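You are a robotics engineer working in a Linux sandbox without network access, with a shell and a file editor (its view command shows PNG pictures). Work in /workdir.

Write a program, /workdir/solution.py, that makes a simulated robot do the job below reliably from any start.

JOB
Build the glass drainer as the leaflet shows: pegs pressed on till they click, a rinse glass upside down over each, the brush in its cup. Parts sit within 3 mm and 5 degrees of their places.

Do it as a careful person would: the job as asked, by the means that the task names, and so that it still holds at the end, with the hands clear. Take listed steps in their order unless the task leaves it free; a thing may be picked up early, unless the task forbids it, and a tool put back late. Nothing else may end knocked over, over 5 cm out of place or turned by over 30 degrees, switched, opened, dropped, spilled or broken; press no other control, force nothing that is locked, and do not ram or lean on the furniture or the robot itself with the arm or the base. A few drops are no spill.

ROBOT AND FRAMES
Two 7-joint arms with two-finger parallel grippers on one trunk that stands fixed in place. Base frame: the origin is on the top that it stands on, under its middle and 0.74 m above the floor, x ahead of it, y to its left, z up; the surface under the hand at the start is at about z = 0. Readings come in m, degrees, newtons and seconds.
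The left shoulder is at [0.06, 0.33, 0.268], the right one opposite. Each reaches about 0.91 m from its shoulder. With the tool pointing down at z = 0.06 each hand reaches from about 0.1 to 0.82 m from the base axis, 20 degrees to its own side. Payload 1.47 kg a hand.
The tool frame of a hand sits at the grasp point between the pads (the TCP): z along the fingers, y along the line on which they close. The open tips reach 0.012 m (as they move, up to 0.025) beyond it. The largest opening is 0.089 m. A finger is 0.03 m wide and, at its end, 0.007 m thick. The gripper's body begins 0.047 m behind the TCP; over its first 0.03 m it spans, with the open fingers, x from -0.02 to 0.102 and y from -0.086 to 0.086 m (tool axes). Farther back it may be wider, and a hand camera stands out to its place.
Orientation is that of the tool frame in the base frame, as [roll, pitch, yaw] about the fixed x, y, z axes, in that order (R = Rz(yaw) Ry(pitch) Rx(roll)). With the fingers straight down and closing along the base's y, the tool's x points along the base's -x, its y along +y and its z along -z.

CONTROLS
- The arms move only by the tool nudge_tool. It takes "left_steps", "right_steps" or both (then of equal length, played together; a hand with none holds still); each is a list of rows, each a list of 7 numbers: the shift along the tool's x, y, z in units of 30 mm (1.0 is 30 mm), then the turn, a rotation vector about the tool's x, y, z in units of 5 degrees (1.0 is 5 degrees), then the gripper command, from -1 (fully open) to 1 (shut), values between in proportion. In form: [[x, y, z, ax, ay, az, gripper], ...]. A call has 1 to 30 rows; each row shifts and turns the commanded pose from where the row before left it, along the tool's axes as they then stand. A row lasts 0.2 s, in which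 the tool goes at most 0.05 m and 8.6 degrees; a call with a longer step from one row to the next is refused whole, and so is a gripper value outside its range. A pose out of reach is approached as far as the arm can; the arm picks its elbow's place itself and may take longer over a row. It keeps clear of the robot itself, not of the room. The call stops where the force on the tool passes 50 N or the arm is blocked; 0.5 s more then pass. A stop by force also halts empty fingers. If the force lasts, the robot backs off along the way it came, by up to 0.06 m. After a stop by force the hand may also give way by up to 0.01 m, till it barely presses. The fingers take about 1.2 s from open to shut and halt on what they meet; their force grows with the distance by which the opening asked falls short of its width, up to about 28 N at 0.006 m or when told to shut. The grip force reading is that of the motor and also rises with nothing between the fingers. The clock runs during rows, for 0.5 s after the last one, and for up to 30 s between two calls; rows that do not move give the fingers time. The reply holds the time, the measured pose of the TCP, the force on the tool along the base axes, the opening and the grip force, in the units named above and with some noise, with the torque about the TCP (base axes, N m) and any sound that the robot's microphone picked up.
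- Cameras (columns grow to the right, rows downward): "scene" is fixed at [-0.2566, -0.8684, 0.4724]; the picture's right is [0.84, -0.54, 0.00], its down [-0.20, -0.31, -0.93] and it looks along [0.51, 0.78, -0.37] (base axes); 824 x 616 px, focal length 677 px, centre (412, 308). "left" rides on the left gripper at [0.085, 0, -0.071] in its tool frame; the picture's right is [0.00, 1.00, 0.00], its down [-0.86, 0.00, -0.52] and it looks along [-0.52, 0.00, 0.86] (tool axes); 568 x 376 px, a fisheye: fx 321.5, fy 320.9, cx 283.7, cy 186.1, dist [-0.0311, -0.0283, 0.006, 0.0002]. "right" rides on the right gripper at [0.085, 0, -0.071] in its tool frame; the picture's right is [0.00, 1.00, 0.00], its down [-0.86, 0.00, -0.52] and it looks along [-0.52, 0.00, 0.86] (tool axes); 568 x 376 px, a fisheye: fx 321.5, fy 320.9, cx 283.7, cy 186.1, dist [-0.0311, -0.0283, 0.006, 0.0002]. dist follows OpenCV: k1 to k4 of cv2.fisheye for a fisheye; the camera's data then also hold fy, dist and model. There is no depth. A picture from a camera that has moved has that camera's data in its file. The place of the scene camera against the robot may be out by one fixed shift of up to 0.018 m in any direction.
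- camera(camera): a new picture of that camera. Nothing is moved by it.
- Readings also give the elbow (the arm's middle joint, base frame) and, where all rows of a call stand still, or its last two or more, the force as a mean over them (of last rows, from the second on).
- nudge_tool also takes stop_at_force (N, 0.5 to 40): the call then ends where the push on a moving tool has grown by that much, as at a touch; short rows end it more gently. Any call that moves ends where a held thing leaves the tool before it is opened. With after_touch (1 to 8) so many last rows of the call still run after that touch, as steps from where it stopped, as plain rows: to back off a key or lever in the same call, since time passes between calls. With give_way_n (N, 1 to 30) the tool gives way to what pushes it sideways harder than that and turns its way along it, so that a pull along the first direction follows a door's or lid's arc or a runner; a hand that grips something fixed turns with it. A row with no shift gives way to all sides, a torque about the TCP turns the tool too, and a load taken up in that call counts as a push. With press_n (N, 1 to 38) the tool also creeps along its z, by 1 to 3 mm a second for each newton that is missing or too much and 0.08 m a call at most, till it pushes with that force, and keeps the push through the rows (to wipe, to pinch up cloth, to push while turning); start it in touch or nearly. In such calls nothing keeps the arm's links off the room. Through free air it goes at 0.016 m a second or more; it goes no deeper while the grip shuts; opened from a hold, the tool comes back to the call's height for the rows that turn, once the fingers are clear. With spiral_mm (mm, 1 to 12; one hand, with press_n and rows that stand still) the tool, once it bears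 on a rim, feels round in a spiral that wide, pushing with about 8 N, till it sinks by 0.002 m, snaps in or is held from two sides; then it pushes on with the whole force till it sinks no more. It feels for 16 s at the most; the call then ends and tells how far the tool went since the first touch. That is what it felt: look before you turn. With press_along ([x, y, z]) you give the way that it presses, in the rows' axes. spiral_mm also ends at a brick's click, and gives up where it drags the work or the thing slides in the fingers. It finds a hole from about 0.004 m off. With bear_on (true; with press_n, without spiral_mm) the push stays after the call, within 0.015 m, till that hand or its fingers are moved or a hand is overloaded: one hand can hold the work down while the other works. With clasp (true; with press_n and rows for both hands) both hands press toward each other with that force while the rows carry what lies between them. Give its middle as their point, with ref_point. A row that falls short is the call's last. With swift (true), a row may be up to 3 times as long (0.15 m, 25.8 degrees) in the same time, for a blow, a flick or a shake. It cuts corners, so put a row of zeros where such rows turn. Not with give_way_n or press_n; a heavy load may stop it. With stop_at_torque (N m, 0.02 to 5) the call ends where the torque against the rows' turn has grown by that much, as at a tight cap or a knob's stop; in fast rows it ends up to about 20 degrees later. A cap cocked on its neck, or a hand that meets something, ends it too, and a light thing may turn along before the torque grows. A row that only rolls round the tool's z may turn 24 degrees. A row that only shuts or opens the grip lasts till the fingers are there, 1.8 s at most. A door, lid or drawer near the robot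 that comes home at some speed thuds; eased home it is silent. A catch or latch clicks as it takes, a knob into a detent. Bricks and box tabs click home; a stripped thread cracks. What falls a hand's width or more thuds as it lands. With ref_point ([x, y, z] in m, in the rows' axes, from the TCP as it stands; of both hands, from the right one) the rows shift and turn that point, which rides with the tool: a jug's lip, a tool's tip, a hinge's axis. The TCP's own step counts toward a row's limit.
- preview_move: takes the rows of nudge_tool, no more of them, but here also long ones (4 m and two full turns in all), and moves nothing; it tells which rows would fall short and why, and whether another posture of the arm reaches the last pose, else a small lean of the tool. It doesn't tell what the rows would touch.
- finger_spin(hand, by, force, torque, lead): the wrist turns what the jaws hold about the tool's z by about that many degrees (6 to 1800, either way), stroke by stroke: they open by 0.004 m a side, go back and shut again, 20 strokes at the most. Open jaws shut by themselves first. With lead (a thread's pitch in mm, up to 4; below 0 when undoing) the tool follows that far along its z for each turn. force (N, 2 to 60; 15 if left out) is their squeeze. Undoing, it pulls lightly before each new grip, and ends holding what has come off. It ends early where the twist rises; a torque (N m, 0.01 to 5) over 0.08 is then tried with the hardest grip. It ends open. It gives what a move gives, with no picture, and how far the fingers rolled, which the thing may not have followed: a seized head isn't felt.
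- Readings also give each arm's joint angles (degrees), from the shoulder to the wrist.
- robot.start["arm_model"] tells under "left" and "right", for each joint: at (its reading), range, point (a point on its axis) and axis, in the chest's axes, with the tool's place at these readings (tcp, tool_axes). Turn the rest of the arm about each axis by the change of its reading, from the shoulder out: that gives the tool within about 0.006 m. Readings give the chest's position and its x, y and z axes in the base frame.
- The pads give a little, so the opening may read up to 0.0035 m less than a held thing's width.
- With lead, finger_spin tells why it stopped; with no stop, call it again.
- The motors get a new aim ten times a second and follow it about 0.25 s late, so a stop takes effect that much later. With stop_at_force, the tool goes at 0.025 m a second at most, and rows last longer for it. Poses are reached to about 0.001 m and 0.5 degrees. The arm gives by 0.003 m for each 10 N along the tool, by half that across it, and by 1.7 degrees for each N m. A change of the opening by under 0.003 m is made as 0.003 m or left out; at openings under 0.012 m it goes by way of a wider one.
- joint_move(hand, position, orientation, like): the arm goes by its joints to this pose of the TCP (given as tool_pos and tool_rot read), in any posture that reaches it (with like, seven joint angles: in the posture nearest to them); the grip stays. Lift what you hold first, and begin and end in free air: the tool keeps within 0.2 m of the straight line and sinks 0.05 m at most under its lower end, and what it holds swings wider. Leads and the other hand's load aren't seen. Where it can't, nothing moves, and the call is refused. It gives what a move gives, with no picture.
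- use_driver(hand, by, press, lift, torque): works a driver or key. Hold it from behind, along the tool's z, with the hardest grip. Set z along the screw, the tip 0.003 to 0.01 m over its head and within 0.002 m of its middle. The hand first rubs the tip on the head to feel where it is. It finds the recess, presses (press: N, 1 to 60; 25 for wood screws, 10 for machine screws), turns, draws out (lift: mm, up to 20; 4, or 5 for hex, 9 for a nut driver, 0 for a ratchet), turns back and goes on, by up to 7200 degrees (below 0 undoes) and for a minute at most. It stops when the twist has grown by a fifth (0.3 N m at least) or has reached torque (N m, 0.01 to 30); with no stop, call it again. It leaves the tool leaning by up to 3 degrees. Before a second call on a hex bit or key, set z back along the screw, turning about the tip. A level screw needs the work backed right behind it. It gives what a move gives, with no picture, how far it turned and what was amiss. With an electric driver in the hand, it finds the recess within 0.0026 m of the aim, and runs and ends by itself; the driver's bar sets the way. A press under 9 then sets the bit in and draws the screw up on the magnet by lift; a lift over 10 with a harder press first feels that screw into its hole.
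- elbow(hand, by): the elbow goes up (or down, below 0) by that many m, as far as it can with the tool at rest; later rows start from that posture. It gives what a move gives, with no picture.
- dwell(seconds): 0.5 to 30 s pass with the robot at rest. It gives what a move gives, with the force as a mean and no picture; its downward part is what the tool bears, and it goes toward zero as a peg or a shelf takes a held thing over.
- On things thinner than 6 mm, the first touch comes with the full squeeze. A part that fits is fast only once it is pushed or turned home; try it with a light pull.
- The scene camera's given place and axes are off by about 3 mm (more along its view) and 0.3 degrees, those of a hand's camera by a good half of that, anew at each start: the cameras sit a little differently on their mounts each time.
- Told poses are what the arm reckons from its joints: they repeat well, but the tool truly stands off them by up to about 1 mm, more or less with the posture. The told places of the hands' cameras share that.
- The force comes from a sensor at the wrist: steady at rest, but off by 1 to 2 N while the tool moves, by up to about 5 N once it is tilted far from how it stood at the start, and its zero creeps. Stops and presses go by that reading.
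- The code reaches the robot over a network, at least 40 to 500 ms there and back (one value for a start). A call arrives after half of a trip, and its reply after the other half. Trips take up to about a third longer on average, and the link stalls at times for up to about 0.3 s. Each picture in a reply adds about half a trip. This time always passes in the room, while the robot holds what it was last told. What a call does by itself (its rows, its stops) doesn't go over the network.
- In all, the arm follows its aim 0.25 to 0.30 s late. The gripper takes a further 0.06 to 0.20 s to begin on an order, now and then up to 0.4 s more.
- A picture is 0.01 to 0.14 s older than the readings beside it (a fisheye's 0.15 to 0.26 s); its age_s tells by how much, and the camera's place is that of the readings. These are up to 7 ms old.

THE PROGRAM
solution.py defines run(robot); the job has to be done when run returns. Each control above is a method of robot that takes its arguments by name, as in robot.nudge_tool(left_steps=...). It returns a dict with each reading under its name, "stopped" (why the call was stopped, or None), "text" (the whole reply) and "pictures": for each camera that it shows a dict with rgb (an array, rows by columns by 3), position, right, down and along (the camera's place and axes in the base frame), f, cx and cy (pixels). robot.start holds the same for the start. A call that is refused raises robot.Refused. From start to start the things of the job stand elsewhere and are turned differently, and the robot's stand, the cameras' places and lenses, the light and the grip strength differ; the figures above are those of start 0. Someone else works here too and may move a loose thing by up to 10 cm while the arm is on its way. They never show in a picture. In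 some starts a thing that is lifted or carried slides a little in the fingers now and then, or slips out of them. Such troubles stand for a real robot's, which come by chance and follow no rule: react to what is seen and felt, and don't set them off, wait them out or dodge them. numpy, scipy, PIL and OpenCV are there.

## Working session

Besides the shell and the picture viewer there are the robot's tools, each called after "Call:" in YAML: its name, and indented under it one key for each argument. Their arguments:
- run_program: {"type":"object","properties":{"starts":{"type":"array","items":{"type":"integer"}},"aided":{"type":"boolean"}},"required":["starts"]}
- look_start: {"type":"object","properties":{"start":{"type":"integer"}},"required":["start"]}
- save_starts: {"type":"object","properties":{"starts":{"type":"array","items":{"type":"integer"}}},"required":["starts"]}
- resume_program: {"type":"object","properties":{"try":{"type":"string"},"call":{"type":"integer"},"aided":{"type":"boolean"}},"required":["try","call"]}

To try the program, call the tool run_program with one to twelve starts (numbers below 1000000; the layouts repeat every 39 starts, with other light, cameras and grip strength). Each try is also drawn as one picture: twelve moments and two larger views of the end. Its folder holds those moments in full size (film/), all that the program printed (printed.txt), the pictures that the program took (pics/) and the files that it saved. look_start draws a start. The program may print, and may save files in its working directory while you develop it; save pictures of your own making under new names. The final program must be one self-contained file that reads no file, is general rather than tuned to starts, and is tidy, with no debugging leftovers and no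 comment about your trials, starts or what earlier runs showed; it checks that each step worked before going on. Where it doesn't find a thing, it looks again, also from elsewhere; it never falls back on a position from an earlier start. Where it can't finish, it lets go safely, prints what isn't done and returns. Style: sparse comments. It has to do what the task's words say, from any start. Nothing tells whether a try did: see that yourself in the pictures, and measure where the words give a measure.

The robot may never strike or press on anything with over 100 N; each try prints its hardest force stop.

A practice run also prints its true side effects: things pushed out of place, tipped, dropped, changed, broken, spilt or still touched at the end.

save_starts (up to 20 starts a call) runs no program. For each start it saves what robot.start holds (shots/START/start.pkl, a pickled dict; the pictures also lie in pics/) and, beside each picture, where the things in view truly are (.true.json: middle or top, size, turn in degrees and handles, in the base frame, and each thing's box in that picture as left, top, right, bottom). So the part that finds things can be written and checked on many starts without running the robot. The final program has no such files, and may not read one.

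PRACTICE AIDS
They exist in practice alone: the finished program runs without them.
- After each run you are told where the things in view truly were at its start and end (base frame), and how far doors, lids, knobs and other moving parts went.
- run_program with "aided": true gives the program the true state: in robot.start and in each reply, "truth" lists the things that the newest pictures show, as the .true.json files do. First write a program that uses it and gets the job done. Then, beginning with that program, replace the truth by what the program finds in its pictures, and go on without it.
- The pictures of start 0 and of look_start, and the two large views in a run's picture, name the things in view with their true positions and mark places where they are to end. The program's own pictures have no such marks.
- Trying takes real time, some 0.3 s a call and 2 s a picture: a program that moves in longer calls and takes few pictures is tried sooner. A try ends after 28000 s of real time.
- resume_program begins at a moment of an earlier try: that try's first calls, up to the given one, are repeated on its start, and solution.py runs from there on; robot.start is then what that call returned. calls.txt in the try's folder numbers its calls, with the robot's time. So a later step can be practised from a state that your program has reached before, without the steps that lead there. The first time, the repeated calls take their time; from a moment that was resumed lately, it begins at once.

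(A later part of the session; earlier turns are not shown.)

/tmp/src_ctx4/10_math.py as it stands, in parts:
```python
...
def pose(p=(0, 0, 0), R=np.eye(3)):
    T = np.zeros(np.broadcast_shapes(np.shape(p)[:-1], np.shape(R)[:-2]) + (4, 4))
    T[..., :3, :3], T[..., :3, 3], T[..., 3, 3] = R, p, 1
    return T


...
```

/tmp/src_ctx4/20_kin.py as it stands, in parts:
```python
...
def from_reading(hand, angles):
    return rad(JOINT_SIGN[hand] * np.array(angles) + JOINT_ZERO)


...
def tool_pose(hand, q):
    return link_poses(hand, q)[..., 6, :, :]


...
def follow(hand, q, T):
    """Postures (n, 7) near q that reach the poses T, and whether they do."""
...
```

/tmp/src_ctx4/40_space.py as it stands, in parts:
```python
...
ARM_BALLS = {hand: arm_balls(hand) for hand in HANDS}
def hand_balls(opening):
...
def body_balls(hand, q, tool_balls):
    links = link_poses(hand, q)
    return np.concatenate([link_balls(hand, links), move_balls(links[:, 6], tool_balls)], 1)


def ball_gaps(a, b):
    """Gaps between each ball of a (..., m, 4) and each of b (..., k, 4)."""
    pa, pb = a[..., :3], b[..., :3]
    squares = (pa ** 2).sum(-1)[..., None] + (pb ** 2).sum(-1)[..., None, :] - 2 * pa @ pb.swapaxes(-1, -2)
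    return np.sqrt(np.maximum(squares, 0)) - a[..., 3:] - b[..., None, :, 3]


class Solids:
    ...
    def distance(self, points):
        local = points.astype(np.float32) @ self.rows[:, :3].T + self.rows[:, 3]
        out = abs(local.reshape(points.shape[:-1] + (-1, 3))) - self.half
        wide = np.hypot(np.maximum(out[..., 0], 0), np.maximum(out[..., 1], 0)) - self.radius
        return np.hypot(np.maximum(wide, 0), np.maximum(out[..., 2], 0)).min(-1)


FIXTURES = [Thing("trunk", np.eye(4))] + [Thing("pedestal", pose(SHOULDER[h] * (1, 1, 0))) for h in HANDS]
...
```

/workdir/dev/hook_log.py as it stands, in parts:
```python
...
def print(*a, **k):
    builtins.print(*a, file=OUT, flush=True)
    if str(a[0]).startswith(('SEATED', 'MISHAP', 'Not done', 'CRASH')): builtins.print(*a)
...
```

```bash
cd /workdir && cat dev/hook_log.py dev/hook_x.py dev/build.sh dev/show.sh dev/data.py dev/insp.py dev/offline.py; ls; ls runs 2>/dev/null | tail -30; cp -r src /tmp/src_ctx4
```

```text
# ---- dev only: logging
import pickle, time, traceback, sys, builtins
OUT = open('dev.txt', 'w')
def print(*a, **k):
    builtins.print(*a, file=OUT, flush=True)
    if str(a[0]).startswith(('SEATED', 'MISHAP', 'Not done', 'CRASH')): builtins.print(*a)
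LOG = []
VERBOSE = 1
class Spy:
    def __init__(s, r):
        s.r, s.start, s.Refused, s.n, s.last = r, r.start, r.Refused, 0, r.start
        if not all(h in r.start.get('pictures', {}) for h in HANDS): s.start = {**r.start, 'pictures': {h: r.camera(camera=h)['pictures'][h] for h in HANDS}}
    def __getattr__(s, name):
        def call(**kw):
            s.n += 1; t = time.time()
            try: out = getattr(s.r, name)(**kw)
            except s.Refused as e:
                s.n -= 1
                print(f'#{s.n} REFUSED', e, {k: np.round(v, 3).tolist() if k != 'hand' else v for k, v in kw.items() if 'steps' not in k}, [s.last.get(h + '_joint angles') for h in HANDS]); raise
            s.last = out if name != 'camera' else {**s.last, **out}
            if name == 'joint_move':
                h = kw['hand']; q = from_reading(h, [kw['like'], out[h + '_joint angles']]); e = link_poses(h, q)[:, 3, :3, 3]
                if norm(e[0] - e[1]) > .012: print(f'#{s.n} POSTURE OFF', round(norm(e[0] - e[1]), 3), deg(q).round().tolist())
            if name not in ('camera', 'dwell') and (VERBOSE > 1 or VERBOSE and (out['stopped'] or 'heard' in out['text'] or 'press_n' in kw or 'short' in out['text'])):
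                h = kw.get('hand') or ('left' if 'left_steps' in kw else 'right')
                opt = {k: v for k, v in kw.items() if k not in ('left_steps', 'right_steps', 'hand', 'position', 'orientation', 'like', 'press_along')}
                txt = [l for l in out['text'].split('\n') if not l.startswith(('left_', 'right_', 'time', 'chest')) and 'joints allow' not in l]
                txt = [l.split(';')[0].replace('the force on the tool changed by as much as was asked', 'touch') for l in txt]
                fr = sys._getframe(1); who = []
                while fr and len(who) < 8: who.append(fr.f_code.co_name); fr = fr.f_back
                who = [w for w in who if w not in ('nudge', 'slide', 'move', 'walk', 'work', 'run', 'advance', 'command', 'wrapped')][:2]
                print(f"#{s.n} t{out['time']:.0f} {name[:5]} {h[0]} {'<'.join(who)} {opt or ''} p{out[h+'_tool_pos']} F{out[h+'_wrist_force']} w{out[h+'_gripper_width']}", ' '.join(txt)[:300])
            return out
        return call
KIND={'drip pan':'pan','rinse glass':'glass','glass brush':'brush','drying peg':'peg','drainer base':'base','glass drainer leaflet':'leaflet'}
def stack(k=7):
    fr = sys._getframe(2); who = []
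    while fr and len(who) < k: who.append(fr.f_code.co_name); fr = fr.f_back
    return [w for w in who if not w.startswith(('w_', 'wrapped'))]
_view = Body.view
def w_view(self, hand, picture, mask_load=True):
    v = _view(self, hand, picture, mask_load)
    if mask_load:
        LOG.append(dict(n=self.robot.n, hand=hand, reply={k: x for k, x in self.reply.items() if k.startswith(HANDS)}, truth=self.robot.last.get('truth'), who=stack(),
            holds={h: x and (x.thing.kind, x.G, x.width) for h, x in self.holds.items()}, things=[(t.kind, t.T, t.seat) for t in self.world.things],
            cams={h: (c.error, list(c.tones)) for h, c in self.cameras.items()}))
    return v
Body.view = w_view
def err(body, t, frame=None):
    c = [o for o in body.robot.last.get('truth') or [] if KIND.get(o['name']) == t.kind]
    if not c: return ''
    o = min(c, key=lambda o: norm(o['centre'] - t.middle)); d = t.middle - o['centre']
    if frame is not None: d = d @ frame[:3, :3]
    s = 'err%s' % (d * 1000).round(1).tolist()
    if t.kind in ('base', 'pan'): s += ' %.1fdeg' % ((heading(t.T[:3, 0]) - o['yaw'] + 90) % 180 - 90)
    else: s += ' tilt %.0f/%.0f' % (lean(t.T), o['tilt'])
    return s
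def around(cls, name, after=None, before=None):
    f = getattr(cls, name)
    def wrapped(self, *a, **k):
        x = before and before(self, *a, **k)
        try: r = f(self, *a, **k)
        except Mishap:
            if after: after(self, x, None, *a, **k)
            raise
        if after: after(self, x, r, *a, **k)
        return r
    setattr(cls, name, wrapped)
def mm(A, B): return '%s %.1fdeg' % (((inv(A) @ B)[:3, 3] * 1000).round(1).tolist(), gap(A, B)[1])
def listing(b): return ' '.join('%s%s%s' % (t.kind[:2], '' if t.rest == RESTS[t.kind][0] else int(t.rest), str(t.middle[:2].round(3).tolist()).replace(' ', '')) for t in b.world.things if t.seat is None)
around(Sight, 'begin', lambda s, x, r: print('surveyed', len(LOG), listing(s.body), 'missing', s.missing(), [err(s.body, t, t.T) for t in s.world.all('base')]))
around(Sight, 'search', lambda s, x, r, *a: print(f'#{s.body.robot.n} searched', len(LOG) - x, listing(s.body), 'missing', s.missing()), lambda s, *a: len(LOG))
around(Sight, 'confirm', lambda s, x, r, h, t: print(f'  #{s.body.robot.n} confirm', t.kind, 'ev %.2f' % s.finder.evidences.get(t, 9), 'moved %.1f %.1fdeg' % (gap(x, t.T)[0] * 1000, gap(x, t.T)[1]), err(s.body, t)), lambda s, h, t: t.T)
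def w_hold(s, x, v, h):
    hold = s.body.holds[h]
    if hold:
        t = Thing(hold.thing.kind, s.body.pose(h) @ inv(hold.G)); t0 = Thing(t.kind, s.body.pose(h) @ inv(x))
        print(f'  #{s.body.robot.n} hold', t.kind, 'moved', mm(pose(apply(inv(x), MIDDLE[t.kind] * Z)), pose(apply(inv(hold.G), MIDDLE[t.kind] * Z), (inv(hold.G) @ x)[:3, :3])), err(s.body, t), 'was', err(s.body, t0))
around(Sight, 'check_hold', w_hold, lambda s, h: s.body.holds[h].G)
def w_base(name):
    def f(s, x, r, *a):
        if x is not None and s.world.all('base'):
            B = s.world.base; vs = [a[0]] if name == 'base' else r
            print(f'  #{s.body.robot.n} {name} moved', mm(x, B.T), 'match', vs and np.round(agreement(vs, s.world.assembly, s.world.things) or -1, 2), err(s.body, B, B.T), *([err(s.body, a[0], B.T)] if name != 'base' and a else []))
    return f
around(Sight, 'check_base', w_base('base'), lambda s, *a: s.world.base.T)
around(Sight, 'inspect', w_base('inspect'), lambda s, *a: s.world.base.T if s.world.all('base') else None)
around(Job, 'lower', lambda s, x, r, h, T: print('  lowered', r is not None and round(r * 1000, 1)))
def dump_world(w, name):
    im = np.dstack([(w.clutter_gap == 0) * 255, np.clip(w.wood, 0, 2) * 60 + (w.wood > 0) * 80, (w.room_depth > 0) * 80 + w.covered * 170]).astype(np.uint8)
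    cv2.imwrite(name, cv2.resize(im[::-1], None, fx=2, fy=2, interpolation=0))
def w_advance(self, *a):
    b = self.body
    small = {k: (v.astype(np.float16) if getattr(v, 'dtype', None) == np.float64 and v.shape == CELLS.shape[:2] else v) for k, v in vars(self.world).items() if k in ('wood', 'clear', 'looks', 'known', 'stood')}
    pickle.dump(dict(world=small, things=[vars(t) for t in self.world.things], asked=b.asked, cams={h: (c.error, c.tones) for h, c in b.cameras.items()}), open(f'state_{b.robot.n}.pkl', 'wb'))
    print(f'== #{b.robot.n} t{b.reply["time"]:.0f} advance', a)
around(Job, 'advance', None, w_advance)
around(Planner, 'choose', lambda s, x, w, *a: w and print('  way', w.hand, w.thing.kind, w.thing.middle.round(3), 'tilt %.0f' % lean(w.pick.T @ DOWN), 'second' if w.second else 'stop %s' % w.stop[1][:2, 3].round(2) if w.stop else '', 'cost %.1f' % w.cost))
def restore(job, name):
    d = pickle.load(open('/workdir/runs/' + name, 'rb')); job.body.asked = d['asked']
    vars(job.world).update({k: v.astype(float) if v.dtype == np.float16 else v for k, v in d['world'].items()})
    def make(v): t = Thing(v['kind'], v['T']); vars(t).update(v); return t
    job.world.things = [make(v) for v in d['things']]; job.world.update()
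    for h, c in job.body.cameras.items(): c.error, c.tones = d['cams'][h]
    job.sight.begin = lambda: None
def run(robot):
    job = Job(Spy(robot)); t = time.time()
    try: MAIN(job)
    except Exception: print('CRASH', traceback.format_exc()[-1200:])
    print('SEATED', sum(t.seat is not None for t in job.world.things), 'calls', job.body.robot.n, 'pictures', len(LOG), 'wall %.0f cpu %.0f' % (time.time() - t, time.process_time()))
    pickle.dump(LOG, open('log.pkl', 'wb')); dump_world(job.world, 'world.png')
MAIN = Job.work
def MAIN(job):
    global VERBOSE; VERBOSE = 2
    b = job.body; h = 'left'; b.asked[h] = 0.0
    H = b.pose(h); print(H.round(4))
    def at(z, dx=0, dy=0): T = H.copy(); T[2, 3] = z; return T @ pose([dx, dy, 0])
    def truth():
        b.rest(); b.robot.camera(camera=h); print('   ', [(o['name'][-4:], o['centre'], o['yaw'], o['tilt']) for o in b.robot.last['truth'] if 'pan' in o['name'] or 'base' in o['name']])
    truth()
    b.slide(h, at(0.073))
    b.slide(h, at(0.055), pace=0.0007, stop_at_force=1.5)
    truth()
    b.nudge(h, [np.eye(4)] * 15, press_n=6)
    truth()
    b.nudge(h, [np.eye(4)] * 15, press_n=12)
    truth()
    b.slide(h, at(0.08))
    for dx, dy in ((0, 0), (.001, 0), (-.001, 0), (0, .001), (0, -.001), (.002, 0), (-.002, 0), (0, .002), (0, -.002)):
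        print(dx, dy)
        b.slide(h, at(0.073, dx, dy))
        b.slide(h, at(0.058, dx, dy), pace=0.0007, stop_at_force=1.5)
        b.slide(h, at(0.073, dx, dy))
    truth()
#!/bin/bash
# usage: dev/build.sh [hook ...]
cd /workdir; cat src/*.py > solution.py; for h in "$@"; do cat dev/hook_$h.py >> solution.py; done; python3 -m py_compile solution.py && wc -l solution.py
#!/bin/bash
# usage: show.sh run [context]
cut -c1-330 runs/$1/dev.txt | grep -v 'POSTURE OFF' | sed 's/stopped in row//; s/{.stop_at_force.: \([0-9]\)}/f\1/; s/the \(left\|right\) tool went since the first touch/went/; s/REFUSED it found no way there; nothing moved/REFUSED/' | grep -v '  lowered' | grep -B${2:-4} -A${3:-0} -E 'MISHAP|CRASH|searched'
import os, sys, glob, json, pickle, numpy as np, cv2
os.environ['OMP_NUM_THREADS']='1'
NS={}
exec(''.join(open(f).read() for f in sorted(glob.glob('/workdir/src/*.py'))),NS)
globals().update(NS)
KIND={'drip pan':'pan','rinse glass':'glass','glass brush':'brush','drying peg':'peg','drainer base':'base','glass drainer leaflet':'leaflet'}
RUNS=['007_start2','011_start2','011_start0','011_start29','014_start0','014_start29','014_start16','014_start20','014_start21','014_start7']
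def from_truth(t):
    k=KIND[t['name']]; tilt=min(RESTS[k],key=lambda r:abs(r-t['tilt']))
    if k=='leaflet': return Thing(k,pose([*t['centre'][:2],0])@turn(2,t['yaw']))
    n=Thing(k,resting(k,tilt,t['centre'][:2],t['yaw'] if tilt not in (0,180) or k in('base','pan') else 0))
    n.up=t['centre'][2]-n.middle[2]
    if abs(n.up)>.003 and k!='base': n.T=pose(n.up*Z)@n.T
    return n
class FakeRobot:
    def __init__(s,r): s.start=r
def entries(run):
    L=pickle.load(open(f'/workdir/runs/{run}/log.pkl','rb'))
    fs=sorted((f for f in glob.glob(f'/workdir/runs/{run}/pics/*.png') if 'scene' not in f), key=lambda f:(int(os.path.basename(f).split('_')[0]),f))
    if len(fs)==len(L)+2: fs=fs[2:]
    assert len(fs)==len(L),(run,len(fs),len(L))
    for l,f in zip(L,fs):
        assert l['hand'] in f,(l['hand'],f)
        l['file']=f
    return L
def picture(f):
    d=json.load(open(f[:-4]+'.json')); d['rgb']=cv2.imread(f)[...,::-1].copy(); return d
CAMS={}
def body_of(l,key=None,pic=None):
    b=Body.__new__(Body);b.cameras={h:CAMS.setdefault(key,None) or Camera(pic) for h in [key[1]]}; CAMS[key]=b.cameras[key[1]]; b.reply=l['reply']; b.holds={h:x and Hold(Thing(x[0],np.eye(4)),x[1],x[2]) for h,x in (l.get('holds') or dict.fromkeys(HANDS)).items()}
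    return b
def view_of(l,mask=True):
    p=picture(l['file']); b=body_of(l,(l['file'].split('/')[-3],l['hand']),p)
    if 'cams' in l: b.cameras[l['hand']].error=l['cams'][l['hand']][0]; b.cameras[l['hand']].tones=list(l['cams'][l['hand']][1])
    v=b.view(l['hand'],p,mask); v.body=b; v.raw=p['rgb']; v.hand=l['hand']; v.log=l; v.name=l['file'].split('/')[-3][4:]+'/'+os.path.basename(l['file'])[:-4]
    if 'cams' in l: v.camera.error=l['cams'][l['hand']][0]
    v.truth=[from_truth(t) for t in (l.get('truth') or []) if t['name'] in KIND]
    return v
def start_views(s):
    r=pickle.load(open(f'/workdir/shots/{s}/start.pkl','rb')); out=[]
    for h in HANDS:
        p=r['pictures'][h]; v=body_of(dict(reply=r),(s,h),p).view(h,p); v.raw=p['rgb']; v.hand=h; v.name=f'{s}/{h}'; out.append(v)
    return out
def show(v,gamma=.75): return (255*(v.raw[...,::-1]/255.)**gamma).astype(np.uint8).copy()
def tile(t,cols,name):
    H=max(i.shape[0] for i in t); W=max(i.shape[1] for i in t)
    t=[np.pad(i if i.ndim==3 else np.dstack([i]*3),((0,H-i.shape[0]),(0,W-i.shape[1]),(0,0))) for i in t]
    while len(t)%cols: t.append(t[0]*0)
    cv2.imwrite('/workdir/view/'+name,np.vstack([np.hstack(t[r*cols:r*cols+cols]) for r in range(len(t)//cols)]))
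def label(im,s): cv2.putText(im,s,(5,16),0,.5,(0,255,255),1); return im
def draw(v,things,sc=1,im=None,col=(0,0,255)):
    im=cv2.resize(show(v),None,fx=sc,fy=sc,interpolation=cv2.INTER_CUBIC) if im is None else im
    for t in things:
        eye=apply(inv(t.T),v.eye)
        for p in SHAPES[t.kind]:
            P,_=p.outline(eye,norm(eye-p.centre)*.012)
            for u in (v.project(apply(t.T,P))+.5)*sc-.5: cv2.circle(im,tuple(np.round(u).astype(int).tolist()),1,col,-1 if sc>1 else 0)
    return im

def selfcal(r):
    L=entries(r); k=next((i for i,l in enumerate(L) if l['who'][1] not in('begin','look')),len(L))
    V=[view_of(l) for l in L[:k]]; tr=[]
    for v in V:
        for t in v.truth:
            if not any(norm(t.middle-o.middle)<.02 and o.kind==t.kind for o in tr): tr.append(t)
    th=[Thing(t.kind,t.T.copy()) for t in tr]
    fit([Group([t]) for t in th],V,th,cameras=[CAMS[r,h] for h in HANDS])
    return L[k:],th

def things_of(l):
    out=[]
    for k,T,seat in l['things']: t=Thing(k,T); t.seat=seat; out.append(t)
    return out
def held(v):
    h=v.body.holds[v.hand]; return Thing(h.thing.kind,v.body.pose(v.hand)@inv(h.G))
import sys; sys.path.insert(0,'/workdir/dev')
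from data import *
import glob
def tr(v,t):
    c=[o for o in v.log['truth'] or [] if KIND.get(o['name'])==t.kind]
    return min(c,key=lambda o:norm(o['centre']-t.middle)) if c else None
ims=[]
for r in sorted(os.path.basename(p) for a in sys.argv[1:] for p in glob.glob(f'/workdir/runs/{a}*')):
  L=entries(r); i=0
  while i<len(L):
    j=i
    while j<len(L) and 'inspect' in L[j]['who'] and 'seat' in L[j]['who']: j+=1
    if j>i:
        V=[view_of(l) for l in L[i:j]]; th=things_of(L[i]); asm=[t for t in th if t.kind=='base']+[t for t in th if t.seat is not None]; t=asm[-1]; B=asm[0]
        fit([Group(asm)],V,th,WIDE); seat=t.T.copy(); m0=agreement(V,[t],th); o=tr(V[-1],t)
        ref=[x for x in asm if x.kind=='peg' and x.seat==t.seat] if t.kind=='glass' else []
        true=(np.array(o['centre'])-tr(V[-1],ref[0])['centre'])@B.T[:3,:3]*1000 if ref else np.zeros(3)
        if t.kind=='glass' and len(ims)<6:
            for v in V[:2]:
                c=v.project(t.middle).astype(int); ims.append(np.pad(draw(v,asm,3),((300,300),(300,300),(0,0)))[c[1]*3+50:c[1]*3+550,c[0]*3+50:c[0]*3+550])
        fl=[np.round(filling(v,t,th),2).tolist() for v in V]
        fit([Group(asm[:-1]),Group([t],play=np.array([.01,.01,.0,0,0,.1*(t.kind=='pan')]))],V,th,(10,6,4,3))
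        d=(t.middle-apply(B.T@SEATS[t.kind][t.seat],MIDDLE[t.kind]*Z))@B.T[:3,:3]*1000
        print(r[4:],L[i]['n'],t.kind,len(V),'match %.2f>%.2f'%(m0 or -1,agreement(V,[t],th) or -1),'off',d.round(1)[:2],*(['true',true[:2].round(1)] if ref else []),fl)
    i=j+1
tile(ims,3,'t.jpg')
import sys,time,pickle,glob; sys.path.insert(0,'/workdir/dev')
from layouts import things
src=''.join(open(f).read() for f in sorted(glob.glob('/workdir/src/[1-5]*.py')))
exec(src)
KIND={'drip pan':'pan','rinse glass':'glass','glass brush':'brush','drying peg':'peg','drainer base':'base','glass drainer leaflet':'leaflet'}
def from_truth(t):
    k=KIND[t['name']]; tilt=min(RESTS[k],key=lambda r:abs(r-t['tilt']))
    return Thing(k,resting(k,tilt,t['centre'][:2],t['yaw'])) if k!='leaflet' else Thing(k,pose([*t['centre'][:2],0])@turn(2,t['yaw']))
class TrueWorld:
    def __init__(s,th):
        s.things=[from_truth(t) for t in th if t['name'] in KIND]; s.base=[t for t in s.things if t.kind=='base'][0]; s.Bi=inv(s.base.T)
    def all(s,k): return [t for t in s.things if t.kind==k]
    def beyond(s,P):
        L=apply(s.Bi,P); d=np.minimum(.45-L[...,1],.85-abs(L[...,0]))
        return np.minimum(d,np.hypot(np.maximum(np.hypot(L[...,0]-.58,L[...,1]-.36)-.06,0),np.maximum(L[...,2]-.25,0)))
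    def inside(s,P):
        L=apply(s.Bi,P); return np.minimum(.7-abs(L[...,0]),L[...,1]+.4)-.03
    def spots(s,skip):
        g=np.mgrid[-.6:.6:.02,-.32:.35:.02].reshape(2,-1).T; P=apply(s.base.T,np.c_[g,0*g[:,0]+.01])
        return P[:,:2],np.minimum(Solids(FIXTURES+[t for t in s.things if t not in skip]).distance(P),s.beyond(P))
def layout(s):
    th=things(s)
    if s==17: th+=[dict(name='drainer base',centre=[.396,.241,0],yaw=-135,tilt=0),dict(name='glass drainer leaflet',centre=[.65,.07,0],yaw=-135,tilt=0)]
    return th
if __name__=='__main__':
  for s in map(int,sys.argv[1:]):
    w=TrueWorld(layout(s)); pl=Planner(w); out=[]; t0=time.time()
    for kind in SEATS:
        for seat in range(len(SEATS[kind]))[::-1]:
            for it in range(6):
                best=pl.choose(kind,seat)
                if not best: out.append(kind+':FAIL'); break
                out.append('%s:%s%d%s(%.1f)'%(best.thing.kind[:2],best.hand[0],lean(best.pick.T@DOWN),'H%d'%lean(best.second.T) if best.second else '>%d'%lean(best.stop[0].T@DOWN) if best.stop else '',best.cost))
                if best.stop:
                    best.thing.T=best.stop[1]
                else: best.thing.T=w.base.T@SEATS[kind][seat]; best.thing.seat=seat; break
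    print(s,'%.0fs'%(time.time()-t0),' '.join(out),flush=True)
__pycache__
dev
pics
runs
shots
solution.py
src
start0
view
002_start1
004_start2
005_start2
006_start8
007_start2
008_start2
009_start2
010_start2
011_start0
011_start2
011_start29
012_start29
013_start29
014_start0
014_start16
014_start20
014_start21
014_start29
014_start7
015_start0
015_start2
015_start20
015_start29
016_start29
017_start29
```

```bash
cd /workdir; for r in 015_start2 015_start29; do echo $r; dev/show.sh $r 3 | head -70; done
```

```text
015_start2
  #217 confirm peg ev 0.99 moved 0.9 0.6deg err[-0.9, 0.8, 0.3] tilt 102/102
  #220 confirm peg ev 0.99 moved 0.2 0.0deg err[-1.1, 1.0, 0.3] tilt 102/102
#223 t360 nudge l take  p[0.689, 0.4439, 0.103] F[0.2, 0.6, 0.3] w0.0  4 (left hand): the held thing left the tool
MISHAP the peg slipped from the left hand
--
  way left peg [ 0.203 -0.062  0.028] tilt 0  cost 1.0
  #263 confirm peg ev 0.97 moved 1.0 1.2deg err[0.4, 1.2, -0.0] tilt 0/0
  #266 confirm peg ev -1.00 moved 0.0 0.0deg err[18.4, -53.8, -0.0] tilt 0/0
MISHAP the peg is not where it was
--
  way right glass [0.18  0.33  0.036] tilt 15 second cost 1.7
  #395 confirm glass ev 0.98 moved 1.9 2.4deg err[-1.0, -0.9, 0.0] tilt 0/0
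  #398 confirm glass ev 0.98 moved 0.3 1.0deg err[-0.8, -0.8, 0.0] tilt 0/0
MISHAP the right hand stopped short (None)
--
  way right glass [0.179 0.329 0.036] tilt 15 second cost 1.7
  #408 confirm glass ev 0.98 moved 0.2 0.4deg err[-0.8, -0.8, 0.0] tilt 0/0
  #411 confirm glass ev 0.99 moved 0.2 1.2deg err[-0.9, -0.7, 0.0] tilt 0/0
MISHAP the right hand stopped short (None)
--
  way right glass [0.18  0.329 0.036] tilt 15 second cost 1.6
  #421 confirm glass ev 0.98 moved 0.6 0.1deg err[-1.1, -0.7, 0.0] tilt 0/0
  #424 confirm glass ev 0.99 moved 0.5 0.2deg err[-0.6, -1.0, 0.0] tilt 0/0
MISHAP the right hand stopped short (None)
--
  way right glass [0.179 0.329 0.036] tilt 15 second cost 1.6
  #434 confirm glass ev 0.99 moved 0.2 1.3deg err[-0.8, -0.9, 0.0] tilt 0/0
  #437 confirm glass ev 0.99 moved 0.1 2.1deg err[-0.7, -0.8, 0.0] tilt 0/0
MISHAP the right hand stopped short (None)
--
  way right glass [0.179 0.329 0.036] tilt 15 second cost 1.7
  #447 confirm glass ev 0.98 moved 0.2 1.6deg err[-0.6, -0.8, 0.0] tilt 0/0
  #450 confirm glass ev 0.99 moved 0.2 1.1deg err[-0.6, -1.0, 0.0] tilt 0/0
MISHAP the right hand stopped short (None)
--
  #518 hold brush moved [-2.4, -0.2, -0.1] 2.4deg err[-2.6, -1.0, 0.6] tilt 2/1 was err[-0.8, 0.6, 0.5] tilt 0/1
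  #518 base moved [0.4, -0.3, 0.0] 0.1deg match 0.9 err[0.0, -0.1, -15.0] -0.1deg
#520 t867 nudge r lower<seat f4 p[0.3169, 0.1624, 0.1603] F[0.2, 0.1, 1.0] w0.0312  5 (right hand): touch
MISHAP the brush did not go home
--
  way right brush [ 0.259 -0.08   0.06 ] tilt 0  cost 0.0
  #547 confirm brush ev 0.90 moved 1.7 3.7deg err[-0.5, -0.5, -0.0] tilt 0/0
  #550 confirm brush ev 0.92 moved 0.5 11.7deg err[-0.1, -0.7, -0.0] tilt 0/0
MISHAP the brush cannot be taken as planned
--
  #569 hold brush moved [-1.7, -0.1, 0.3] 2.4deg err[-2.6, -1.7, -0.2] tilt 2/0 was err[-1.4, -0.6, 0.1] tilt 0/0
  #569 base moved [-0.1, -0.3, 0.0] 0.2deg match 0.88 err[-0.4, -0.0, -15.0] -0.0deg
#571 t956 nudge l lower<seat f4 p[0.3166, 0.1612, 0.16] F[0.0, -0.3, 0.3] w0.0312  5 (left hand): touch
MISHAP the brush did not go home
--
  #607 hold brush moved [-2.9, 0.1, 0.3] 2.0deg err[-2.7, -1.7, -1.2] tilt 2/1 was err[-0.7, 0.4, -0.9] tilt 0/1
  #607 base moved [0.7, -0.2, 0.0] 0.1deg match 0.88 err[0.2, 0.1, -15.0] -0.0deg
#609 t1028 nudge r lower<seat f4 p[0.3172, 0.162, 0.1599] F[-0.2, 0.3, 1.0] w0.0316  5 (right hand): touch
MISHAP the brush did not go home
--
  #646 hold brush moved [-2.4, -0.1, 0.2] 2.4deg err[-2.3, -2.2, -0.1] tilt 2/0 was err[-0.5, -0.6, 0.0] tilt 0/0
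  #646 base moved [0.7, -0.2, -0.0] 0.2deg match 0.9 err[0.4, -0.0, -15.0] -0.1deg
#648 t1101 nudge r lower<seat f4 p[0.3167, 0.1617, 0.1601] F[-0.1, 0.4, 0.8] w0.0316  5 (right hand): touch
MISHAP the brush did not go home
015_start29
  #93 hold pan moved [-0.6, -0.4, 6.2] 0.3deg err[0.4, 0.6, -1.0] -0.1deg was err[0.5, -0.1, 5.2] -0.2deg
  #93 base moved [0.0, -0.0, 0.0] 0.0deg match -1 err[-0.3, -0.2, -15.0] 0.0deg
#95 t162 nudge l lower<seat f4 p[0.3809, -0.2261, 0.0641] F[-0.1, 0.1, -0.8] w0.084  5 (left hand): touch
MISHAP the pan did not go home
--
  way left peg [0.279 0.023 0.028] tilt 0  cost 0.9
  #197 confirm peg ev 0.99 moved 0.6 0.5deg err[-0.1, -0.2, -0.0] tilt 0/0
  #200 confirm peg ev -1.00 moved 0.0 0.0deg err[70.9, -19.2, -0.0] tilt 0/0
MISHAP the peg is not where it was
--
  #205 confirm peg ev 0.99 moved 1.2 0.7deg err[0.3, 0.7, -0.0] tilt 0/0
  #208 confirm peg ev 0.99 moved 0.2 1.0deg err[0.5, 0.7, -0.0] tilt 0/0
#214 t385 joint l swing_to<<genexpr>  p[0.2655, -0.0496, 0.2733] F[0.2, 0.4, -0.2] w0.0 heard: thud stopped (left hand): the held thing left the tool
MISHAP the peg slipped from the left hand
--
  #345 confirm peg ev 0.99 moved 1.9 0.0deg err[0.7, -1.0, 0.3] tilt 102/102
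  #348 confirm peg ev 0.99 moved 0.7 0.1deg err[0.6, -1.7, 0.3] tilt 102/102
#351 t643 nudge l take  p[0.1897, -0.08, 0.1031] F[0.7, -0.6, 0.0] w0.0  4 (left hand): the held thing left the tool
MISHAP the peg slipped from the left hand
--
  way right glass [ 0.471 -0.537  0.036] tilt 0 second cost 0.0
  #453 confirm glass ev 0.99 moved 0.5 2.1deg err[-0.3, 0.3, 0.0] tilt 0/0
  #456 confirm glass ev 0.97 moved 0.3 2.4deg err[-0.3, 0.0, 0.0] tilt 0/0
MISHAP the right arm did not get where it was sent
--
  way right glass [0.281 0.02  0.036] tilt 0 second cost 0.0
  #478 confirm glass ev 0.97 moved 1.0 0.2deg err[-1.0, 0.6, 0.0] tilt 0/0
  #481 confirm glass ev 0.98 moved 0.1 0.7deg err[-0.9, 0.6, 0.0] tilt 0/0
MISHAP the right arm did not get where it was sent
--
  way right glass [0.28  0.02  0.036] tilt 0 second cost 0.0
  #506 confirm glass ev 0.97 moved 0.9 0.5deg err[-0.3, 0.8, 0.0] tilt 0/0
  #509 confirm glass ev 0.98 moved 0.3 0.6deg err[-0.4, 1.1, 0.0] tilt 0/0
MISHAP the right arm did not get where it was sent
--
  way right glass [0.28  0.02  0.036] tilt 0 second cost 0.0
  #535 confirm glass ev 0.98 moved 0.5 0.4deg err[1.1, 0.6, 0.0] tilt 0/0
  #538 confirm glass ev 0.97 moved 0.2 1.8deg err[1.2, 0.8, 0.0] tilt 0/0
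MISHAP the right arm did not get where it was sent
--
  #673 hold brush moved [-1.8, 0.2, 0.4] 1.6deg err[2.3, -2.0, -0.8] tilt 1/1 was err[0.8, -0.9, -0.4] tilt 0/1
  #673 base moved [0.5, -0.3, 0.0] 0.1deg match 0.83 err[-0.4, 0.8, -15.0] -0.7deg
#675 t1258 nudge r lower<seat f4 p[0.4751, -0.3151, 0.16] F[-1.5, -0.2, 0.8] w0.0312  5 (right hand): touch
MISHAP the brush did not go home
--
  #702 confirm brush ev 0.92 moved 0.8 1.0deg err[0.6, 0.3, -0.0] tilt 0/0
  #705 confirm brush ev 0.93 moved 0.4 0.8deg err[0.9, 0.3, -0.0] tilt 0/0
#708 t1327 nudge r take  p[0.2807, 0.0231, 0.1881] F[-1.8, 0.4, -0.5] w0.0  4 (right hand): the held thing left the tool
MISHAP the brush slipped from the right hand
--
  #735 hold brush moved [-2.5, 0.2, 0.3] 2.8deg err[3.2, -2.8, 0.3] tilt 3/0 was err[1.2, -1.3, 0.6] tilt 0/0
  #735 base moved [0.1, 0.5, 0.0] 0.1deg match 0.86 err[0.0, 0.3, -15.0] -0.5deg
#737 t1375 nudge r lower<seat f4 p[0.4755, -0.3159, 0.1602] F[-1.3, -0.6, 0.6] w0.0319  5 (right hand): touch
MISHAP the brush did not go home
--
  #763 confirm brush ev 0.93 moved 0.9 2.0deg err[0.2, 0.3, 0.0] tilt 0/0
  #766 confirm brush ev 0.91 moved 0.9 9.1deg err[-0.3, 1.0, 0.0] tilt 0/0
#769 t1442 nudge r take  p[0.2764, 0.0249, 0.1878] F[-1.9, 0.1, -0.4] w0.0  4 (right hand): the held thing left the tool
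MISHAP the brush slipped from the right hand
```

```bash
cd /workdir && ls runs/015_start2 runs/015_start29 | head -80 | tr '\n' ' '; echo; sed -n 388,402p runs/015_start2/calls.txt | cut -c1-400; echo; sed -n 476,492p runs/015_start29/calls.txt | cut -c1-400; grep -n -A3 '#48[1-9]\|#49[0-5]' runs/015_start29/dev.txt | cut -c1-300 | head -30
```

```text
runs/015_start2: calls.txt dev.txt film film.png log.pkl pics printed.txt solution.py state_100.pkl state_127.pkl state_157.pkl state_183.pkl state_211.pkl state_229.pkl state_254.pkl state_267.pkl state_293.pkl state_340.pkl state_387.pkl state_404.pkl state_417.pkl state_430.pkl state_443.pkl state_456.pkl state_501.pkl state_541.pkl state_551.pkl state_591.pkl state_630.pkl state_669.pkl state_69.pkl world.png  runs/015_start29: calls.txt dev.txt film film.png log.pkl pics printed.txt solution.py state_120.pkl state_161.pkl state_184.pkl state_201.pkl state_218.pkl state_248.pkl state_278.pkl state_310.pkl state_338.pkl state_360.pkl state_392.pkl state_445.pkl state_474.pkl state_501.pkl state_530.pkl state_555.pkl state_607.pkl state_652.pkl state_69.pkl state_697.pkl state_716.pkl state_758.pkl state_777.pkl world.png 
388 653.5 s nudge_tool
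389 655.1 s joint_move
390 656.5 s joint_move
391 658.6 s joint_move
392 660.1 s joint_move
393 662.3 s joint_move
394 663.4 s dwell
395 663.5 s camera
396 666.8 s nudge_tool
397 667.9 s dwell
398 667.9 s camera
399 669.6 s nudge_tool
400 670.7 s dwell
401 671.9 s nudge_tool
402 677.4 s joint_move

476 881.8 s joint_move
477 883.0 s dwell
478 883.2 s camera
479 886.0 s nudge_tool
480 887.3 s dwell
481 887.5 s camera
482 890.5 s nudge_tool
483 892.6 s nudge_tool
484 894.2 s nudge_tool
485 897.8 s joint_move
486 899.3 s joint_move
487 900.9 s joint_move
488 902.3 s joint_move
489 904.1 s joint_move
490 906.0 s joint_move
491 907.7 s joint_move
492 909.0 s joint_move
115:  #481 confirm glass ev 0.98 moved 0.1 0.7deg err[-0.9, 0.6, 0.0] tilt 0/0
116-MISHAP the right arm did not get where it was sent
117:  #494 hold glass moved [0.0, 0.2, -0.3] 0.5deg err[-0.1, -0.4, 0.4] tilt 0/0 was err[-0.3, -0.2, 0.1] tilt 0/0
118-#497 t917 nudge r lower<set_down {'stop_at_force': 3} p[0.28, 0.0204, 0.0701] F[-0.5, 0.0, 0.1] w0.056 stopped in row 7 (right hand): touch
119-  lowered 0.8
120-== #501 t921 advance ('glass', 1)
```

```bash
cd /workdir && cat > dev/hook_x.py <<'E'
def MAIN(job):
    b = job.body
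    builtins.print(b.robot.start['text'])
    T = b.pose('right')
    r = b.robot.r.preview_move(right_steps=[[0,0,.3,0,0,0,0]]*4)
    builtins.print(r['text'])
E
dev/build.sh log x
```

```text
1957 solution.py
```

Call:
resume_program:
  try: "015_start2"
  call: 399
  aided: true

```text
start 2: the program ran to its end; ended at 670 s after 3 calls; force stops 0; side effects: none; picture: runs/018_start2/film.png
truly, at the start (base frame, m): drip pan middle [0.592, 0.537, 0.009], turned -123.0 degrees; rinse glass middle [0.18, 0.33, 0.036], turned 147.0 degrees; rinse glass middle [0.309, 0.052, 0.036], turned -145.0 degrees; rinse glass middle [0.159, 0.085, 0.036], turned -67.0 degrees; glass brush middle [0.35, -0.081, 0.06], turned -130.0 degrees; drying peg middle [0.719, 0.416, 0.014], turned 138.0 degrees; drying peg middle [0.357, 0.506, 0.014], turned 36.0 degrees; drying peg middle [0.344, 0.398, 0.014], turned 7.0 degrees; glass drainer leaflet middle [0.669, 0.086, 0.133], turned -134.0 degrees; drainer base middle [0.396, 0.241, 0.024], turned -135.0 degrees
truly, at the end (base frame, m): drip pan middle [0.411, 0.256, 0.031], turned -135.0 degrees; rinse glass middle [0.18, 0.33, 0.036], turned 147.0 degrees; rinse glass middle [0.362, 0.206, 0.062], turned 136.0 degrees; rinse glass middle [0.413, 0.256, 0.062], turned 97.0 degrees; glass brush middle [0.35, -0.081, 0.06], turned -130.0 degrees; drying peg middle [0.461, 0.306, 0.054], turned 52.0 degrees; drying peg middle [0.411, 0.256, 0.054], turned -78.0 degrees; drying peg middle [0.362, 0.207, 0.054], turned 51.0 degrees; drainer base middle [0.396, 0.241, 0.024], turned -135.0 degrees
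time: 669.6
left_tool_pos: [0.2689, 0.0818, 0.5373]
left_tool_rot: [-178.6, -4.7, -64.4]
left_wrist_force: [0.5, -0.2, -0.4]
left_moment: [0.04, 0.06, -0.01]
left_gripper_width: 0.064
left_grasp_force: 0.0
left_joint angles: [51.5, -19.9, -0.9, 84.9, -0.6, 110.1, -13.9]
left_elbow: [0.029, 0.37, 0.561]
right_tool_pos: [0.1835, 0.3208, 0.105]
right_tool_rot: [-179.7, -14.7, 120.9]
right_wrist_force: [0.6, 0.0, 0.3]
right_moment: [0.0, 0.03, 0.03]
right_gripper_width: 0.0804
right_grasp_force: 0.1
right_joint angles: [72.8, 37.6, 4.8, 88.1, 10.8, 44.6, -51.7]
right_elbow: [0.1211, -0.118, 0.468]
right hand out of reach, approached as far as the arm can: row 2 (row 2: the arm would meet the robot's body; short by 0.01 m and 0.0 degrees)
right joints allow a turn about the tool's z of: [10.0, -10.0]
chest position: [-0.0001, 0.0001, 0.268]
chest axes: [[1.0, 0.0, 0.0], [0.0, 1.0, 0.0], [0.0, 0.0, 1.0]]
right hand would fall short: row 1, 2, 3, 4 (row 1: the arm would meet the robot's body; short by 0.009 m and 0.0 degrees; no clear posture reaches the last pose from here)
SEATED 0 calls 0 pictures 0 wall 0 cpu 1
```

```bash
cd /workdir && cat > /tmp/g.py <<'E'
import sys; sys.path.insert(0,'/workdir/dev')
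from data import *
qr=from_reading('right',[72.8, 37.6, 4.8, 88.1, 10.8, 44.6, -51.7]); ql=from_reading('left',[51.5, -19.9, -0.9, 84.9, -0.6, 110.1, -13.9])
for dz in (0,-.009,-.03):
    q,ok=follow('right',qr[None],(pose(dz*Z)@tool_pose('right',qr))[None])
    R=body_balls('right',q,hand_balls(.08))[0]; L=body_balls('left',ql[None],hand_balls(.064))[0]
    g=ball_gaps(R,L); i,j=np.unravel_index(g.argmin(),g.shape); n=len(ARM_BALLS['right'][0])
    print(dz,'arm-arm',g.min().round(4),i,n,R[i].round(3),j,L[j].round(3))
    d=Solids(FIXTURES).distance(R[:,:3])-R[:,3]; d[:4]=1; i=d.argmin(); print('  fix',d.min().round(4),i,R[i].round(3))
E
python3 /tmp/g.py; grep -h 'would meet\|short by' runs/*/dev.txt runs/*/printed.txt | cut -c1-250 | head -20
```

```text
0 arm-arm 0.0237 48 37 [0.149 0.379 0.209 0.023] 1 [0.065 0.334 0.228 0.051]
  fix 0.0274 71 [0.13  0.274 0.152 0.013]
-0.009 arm-arm 0.0259 48 37 [0.149 0.379 0.2   0.023] 1 [0.065 0.334 0.228 0.051]
  fix 0.0274 71 [0.13  0.274 0.143 0.013]
-0.03 arm-arm 0.0281 48 37 [0.149 0.379 0.179 0.023] 0 [0.06  0.33  0.188 0.051]
  fix 0.0274 71 [0.13  0.274 0.122 0.013]
{'stopped': None, 'text': "left hand would fall short: row 2 (row 2: the arm would meet the robot's body; short by 0.347 m and 0.0 degrees; another posture of the arm reaches the last pose)", 'left hand would fall short': "row 2 (row 2: the arm would
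left (0.055, -0.143) 25 ('left hand would fall short: row 2, 3, 4, 5, 6, 7, 8, 9 (row 2: the arm would meet the other arm; short by 0.018 m and 0.0 degrees; another posture of the arm reaches the last pose)', 1.0813860893249512)
left (0.055, -0.143) 205 ("left hand would fall short: row 1, 2, 3, 4, 5, 6, 7, 8, 9 (row 1: the arm would meet the robot's body; short by 0.073 m and 52.0 degrees; another posture of the arm reaches the last pose)", 0.9834973812103271)
left (0.17, -0.33) 0 ('left hand would fall short: row 1, 2, 3, 4, 5, 6, 7, 8, 9 (row 1: the arm is stretched; short by 0.049 m and 8.0 degrees; no clear posture reaches the last pose from here; it does with the tool turned by [-21.0, 21.0, 0.0] degr
left (0.17, -0.33) 90 ('left hand would fall short: row 1, 2, 3, 4, 5, 6, 7, 8, 9 (row 1: the arm is stretched; short by 0.058 m and 8.0 degrees; no clear posture reaches the last pose from here)', 0.9702389240264893)
left (0.1, 0) 90 ("left hand would fall short: row 8, 9 (row 8: the arm would meet the robot's body; short by 0.033 m and 0.0 degrees; no clear posture reaches the last pose from here)", 1.1544287204742432)
right (0.17, -0.33) 0 ("right hand would fall short: row 3, 4, 5, 6, 7, 8, 9 (row 3: the arm would meet the robot's body; short by 0.029 m and 0.0 degrees; no clear posture reaches the last pose from here; it does with the tool turned by [0.0, 15.0, 
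right (0.17, -0.33) 90 ("right hand would fall short: row 2, 3, 4, 5, 6, 7, 8, 9 (row 2: the arm would meet the robot's body; short by 0.019 m and 0.0 degrees; no clear posture reaches the last pose from here)", 1.1862895488739014)
right hand out of reach, approached as far as the arm can: row 2 (row 2: the arm would meet the robot's body; short by 0.01 m and 0.0 degrees)
right hand would fall short: row 1, 2, 3, 4 (row 1: the arm would meet the robot's body; short by 0.009 m and 0.0 degrees; no clear posture reaches the last pose from here)
```

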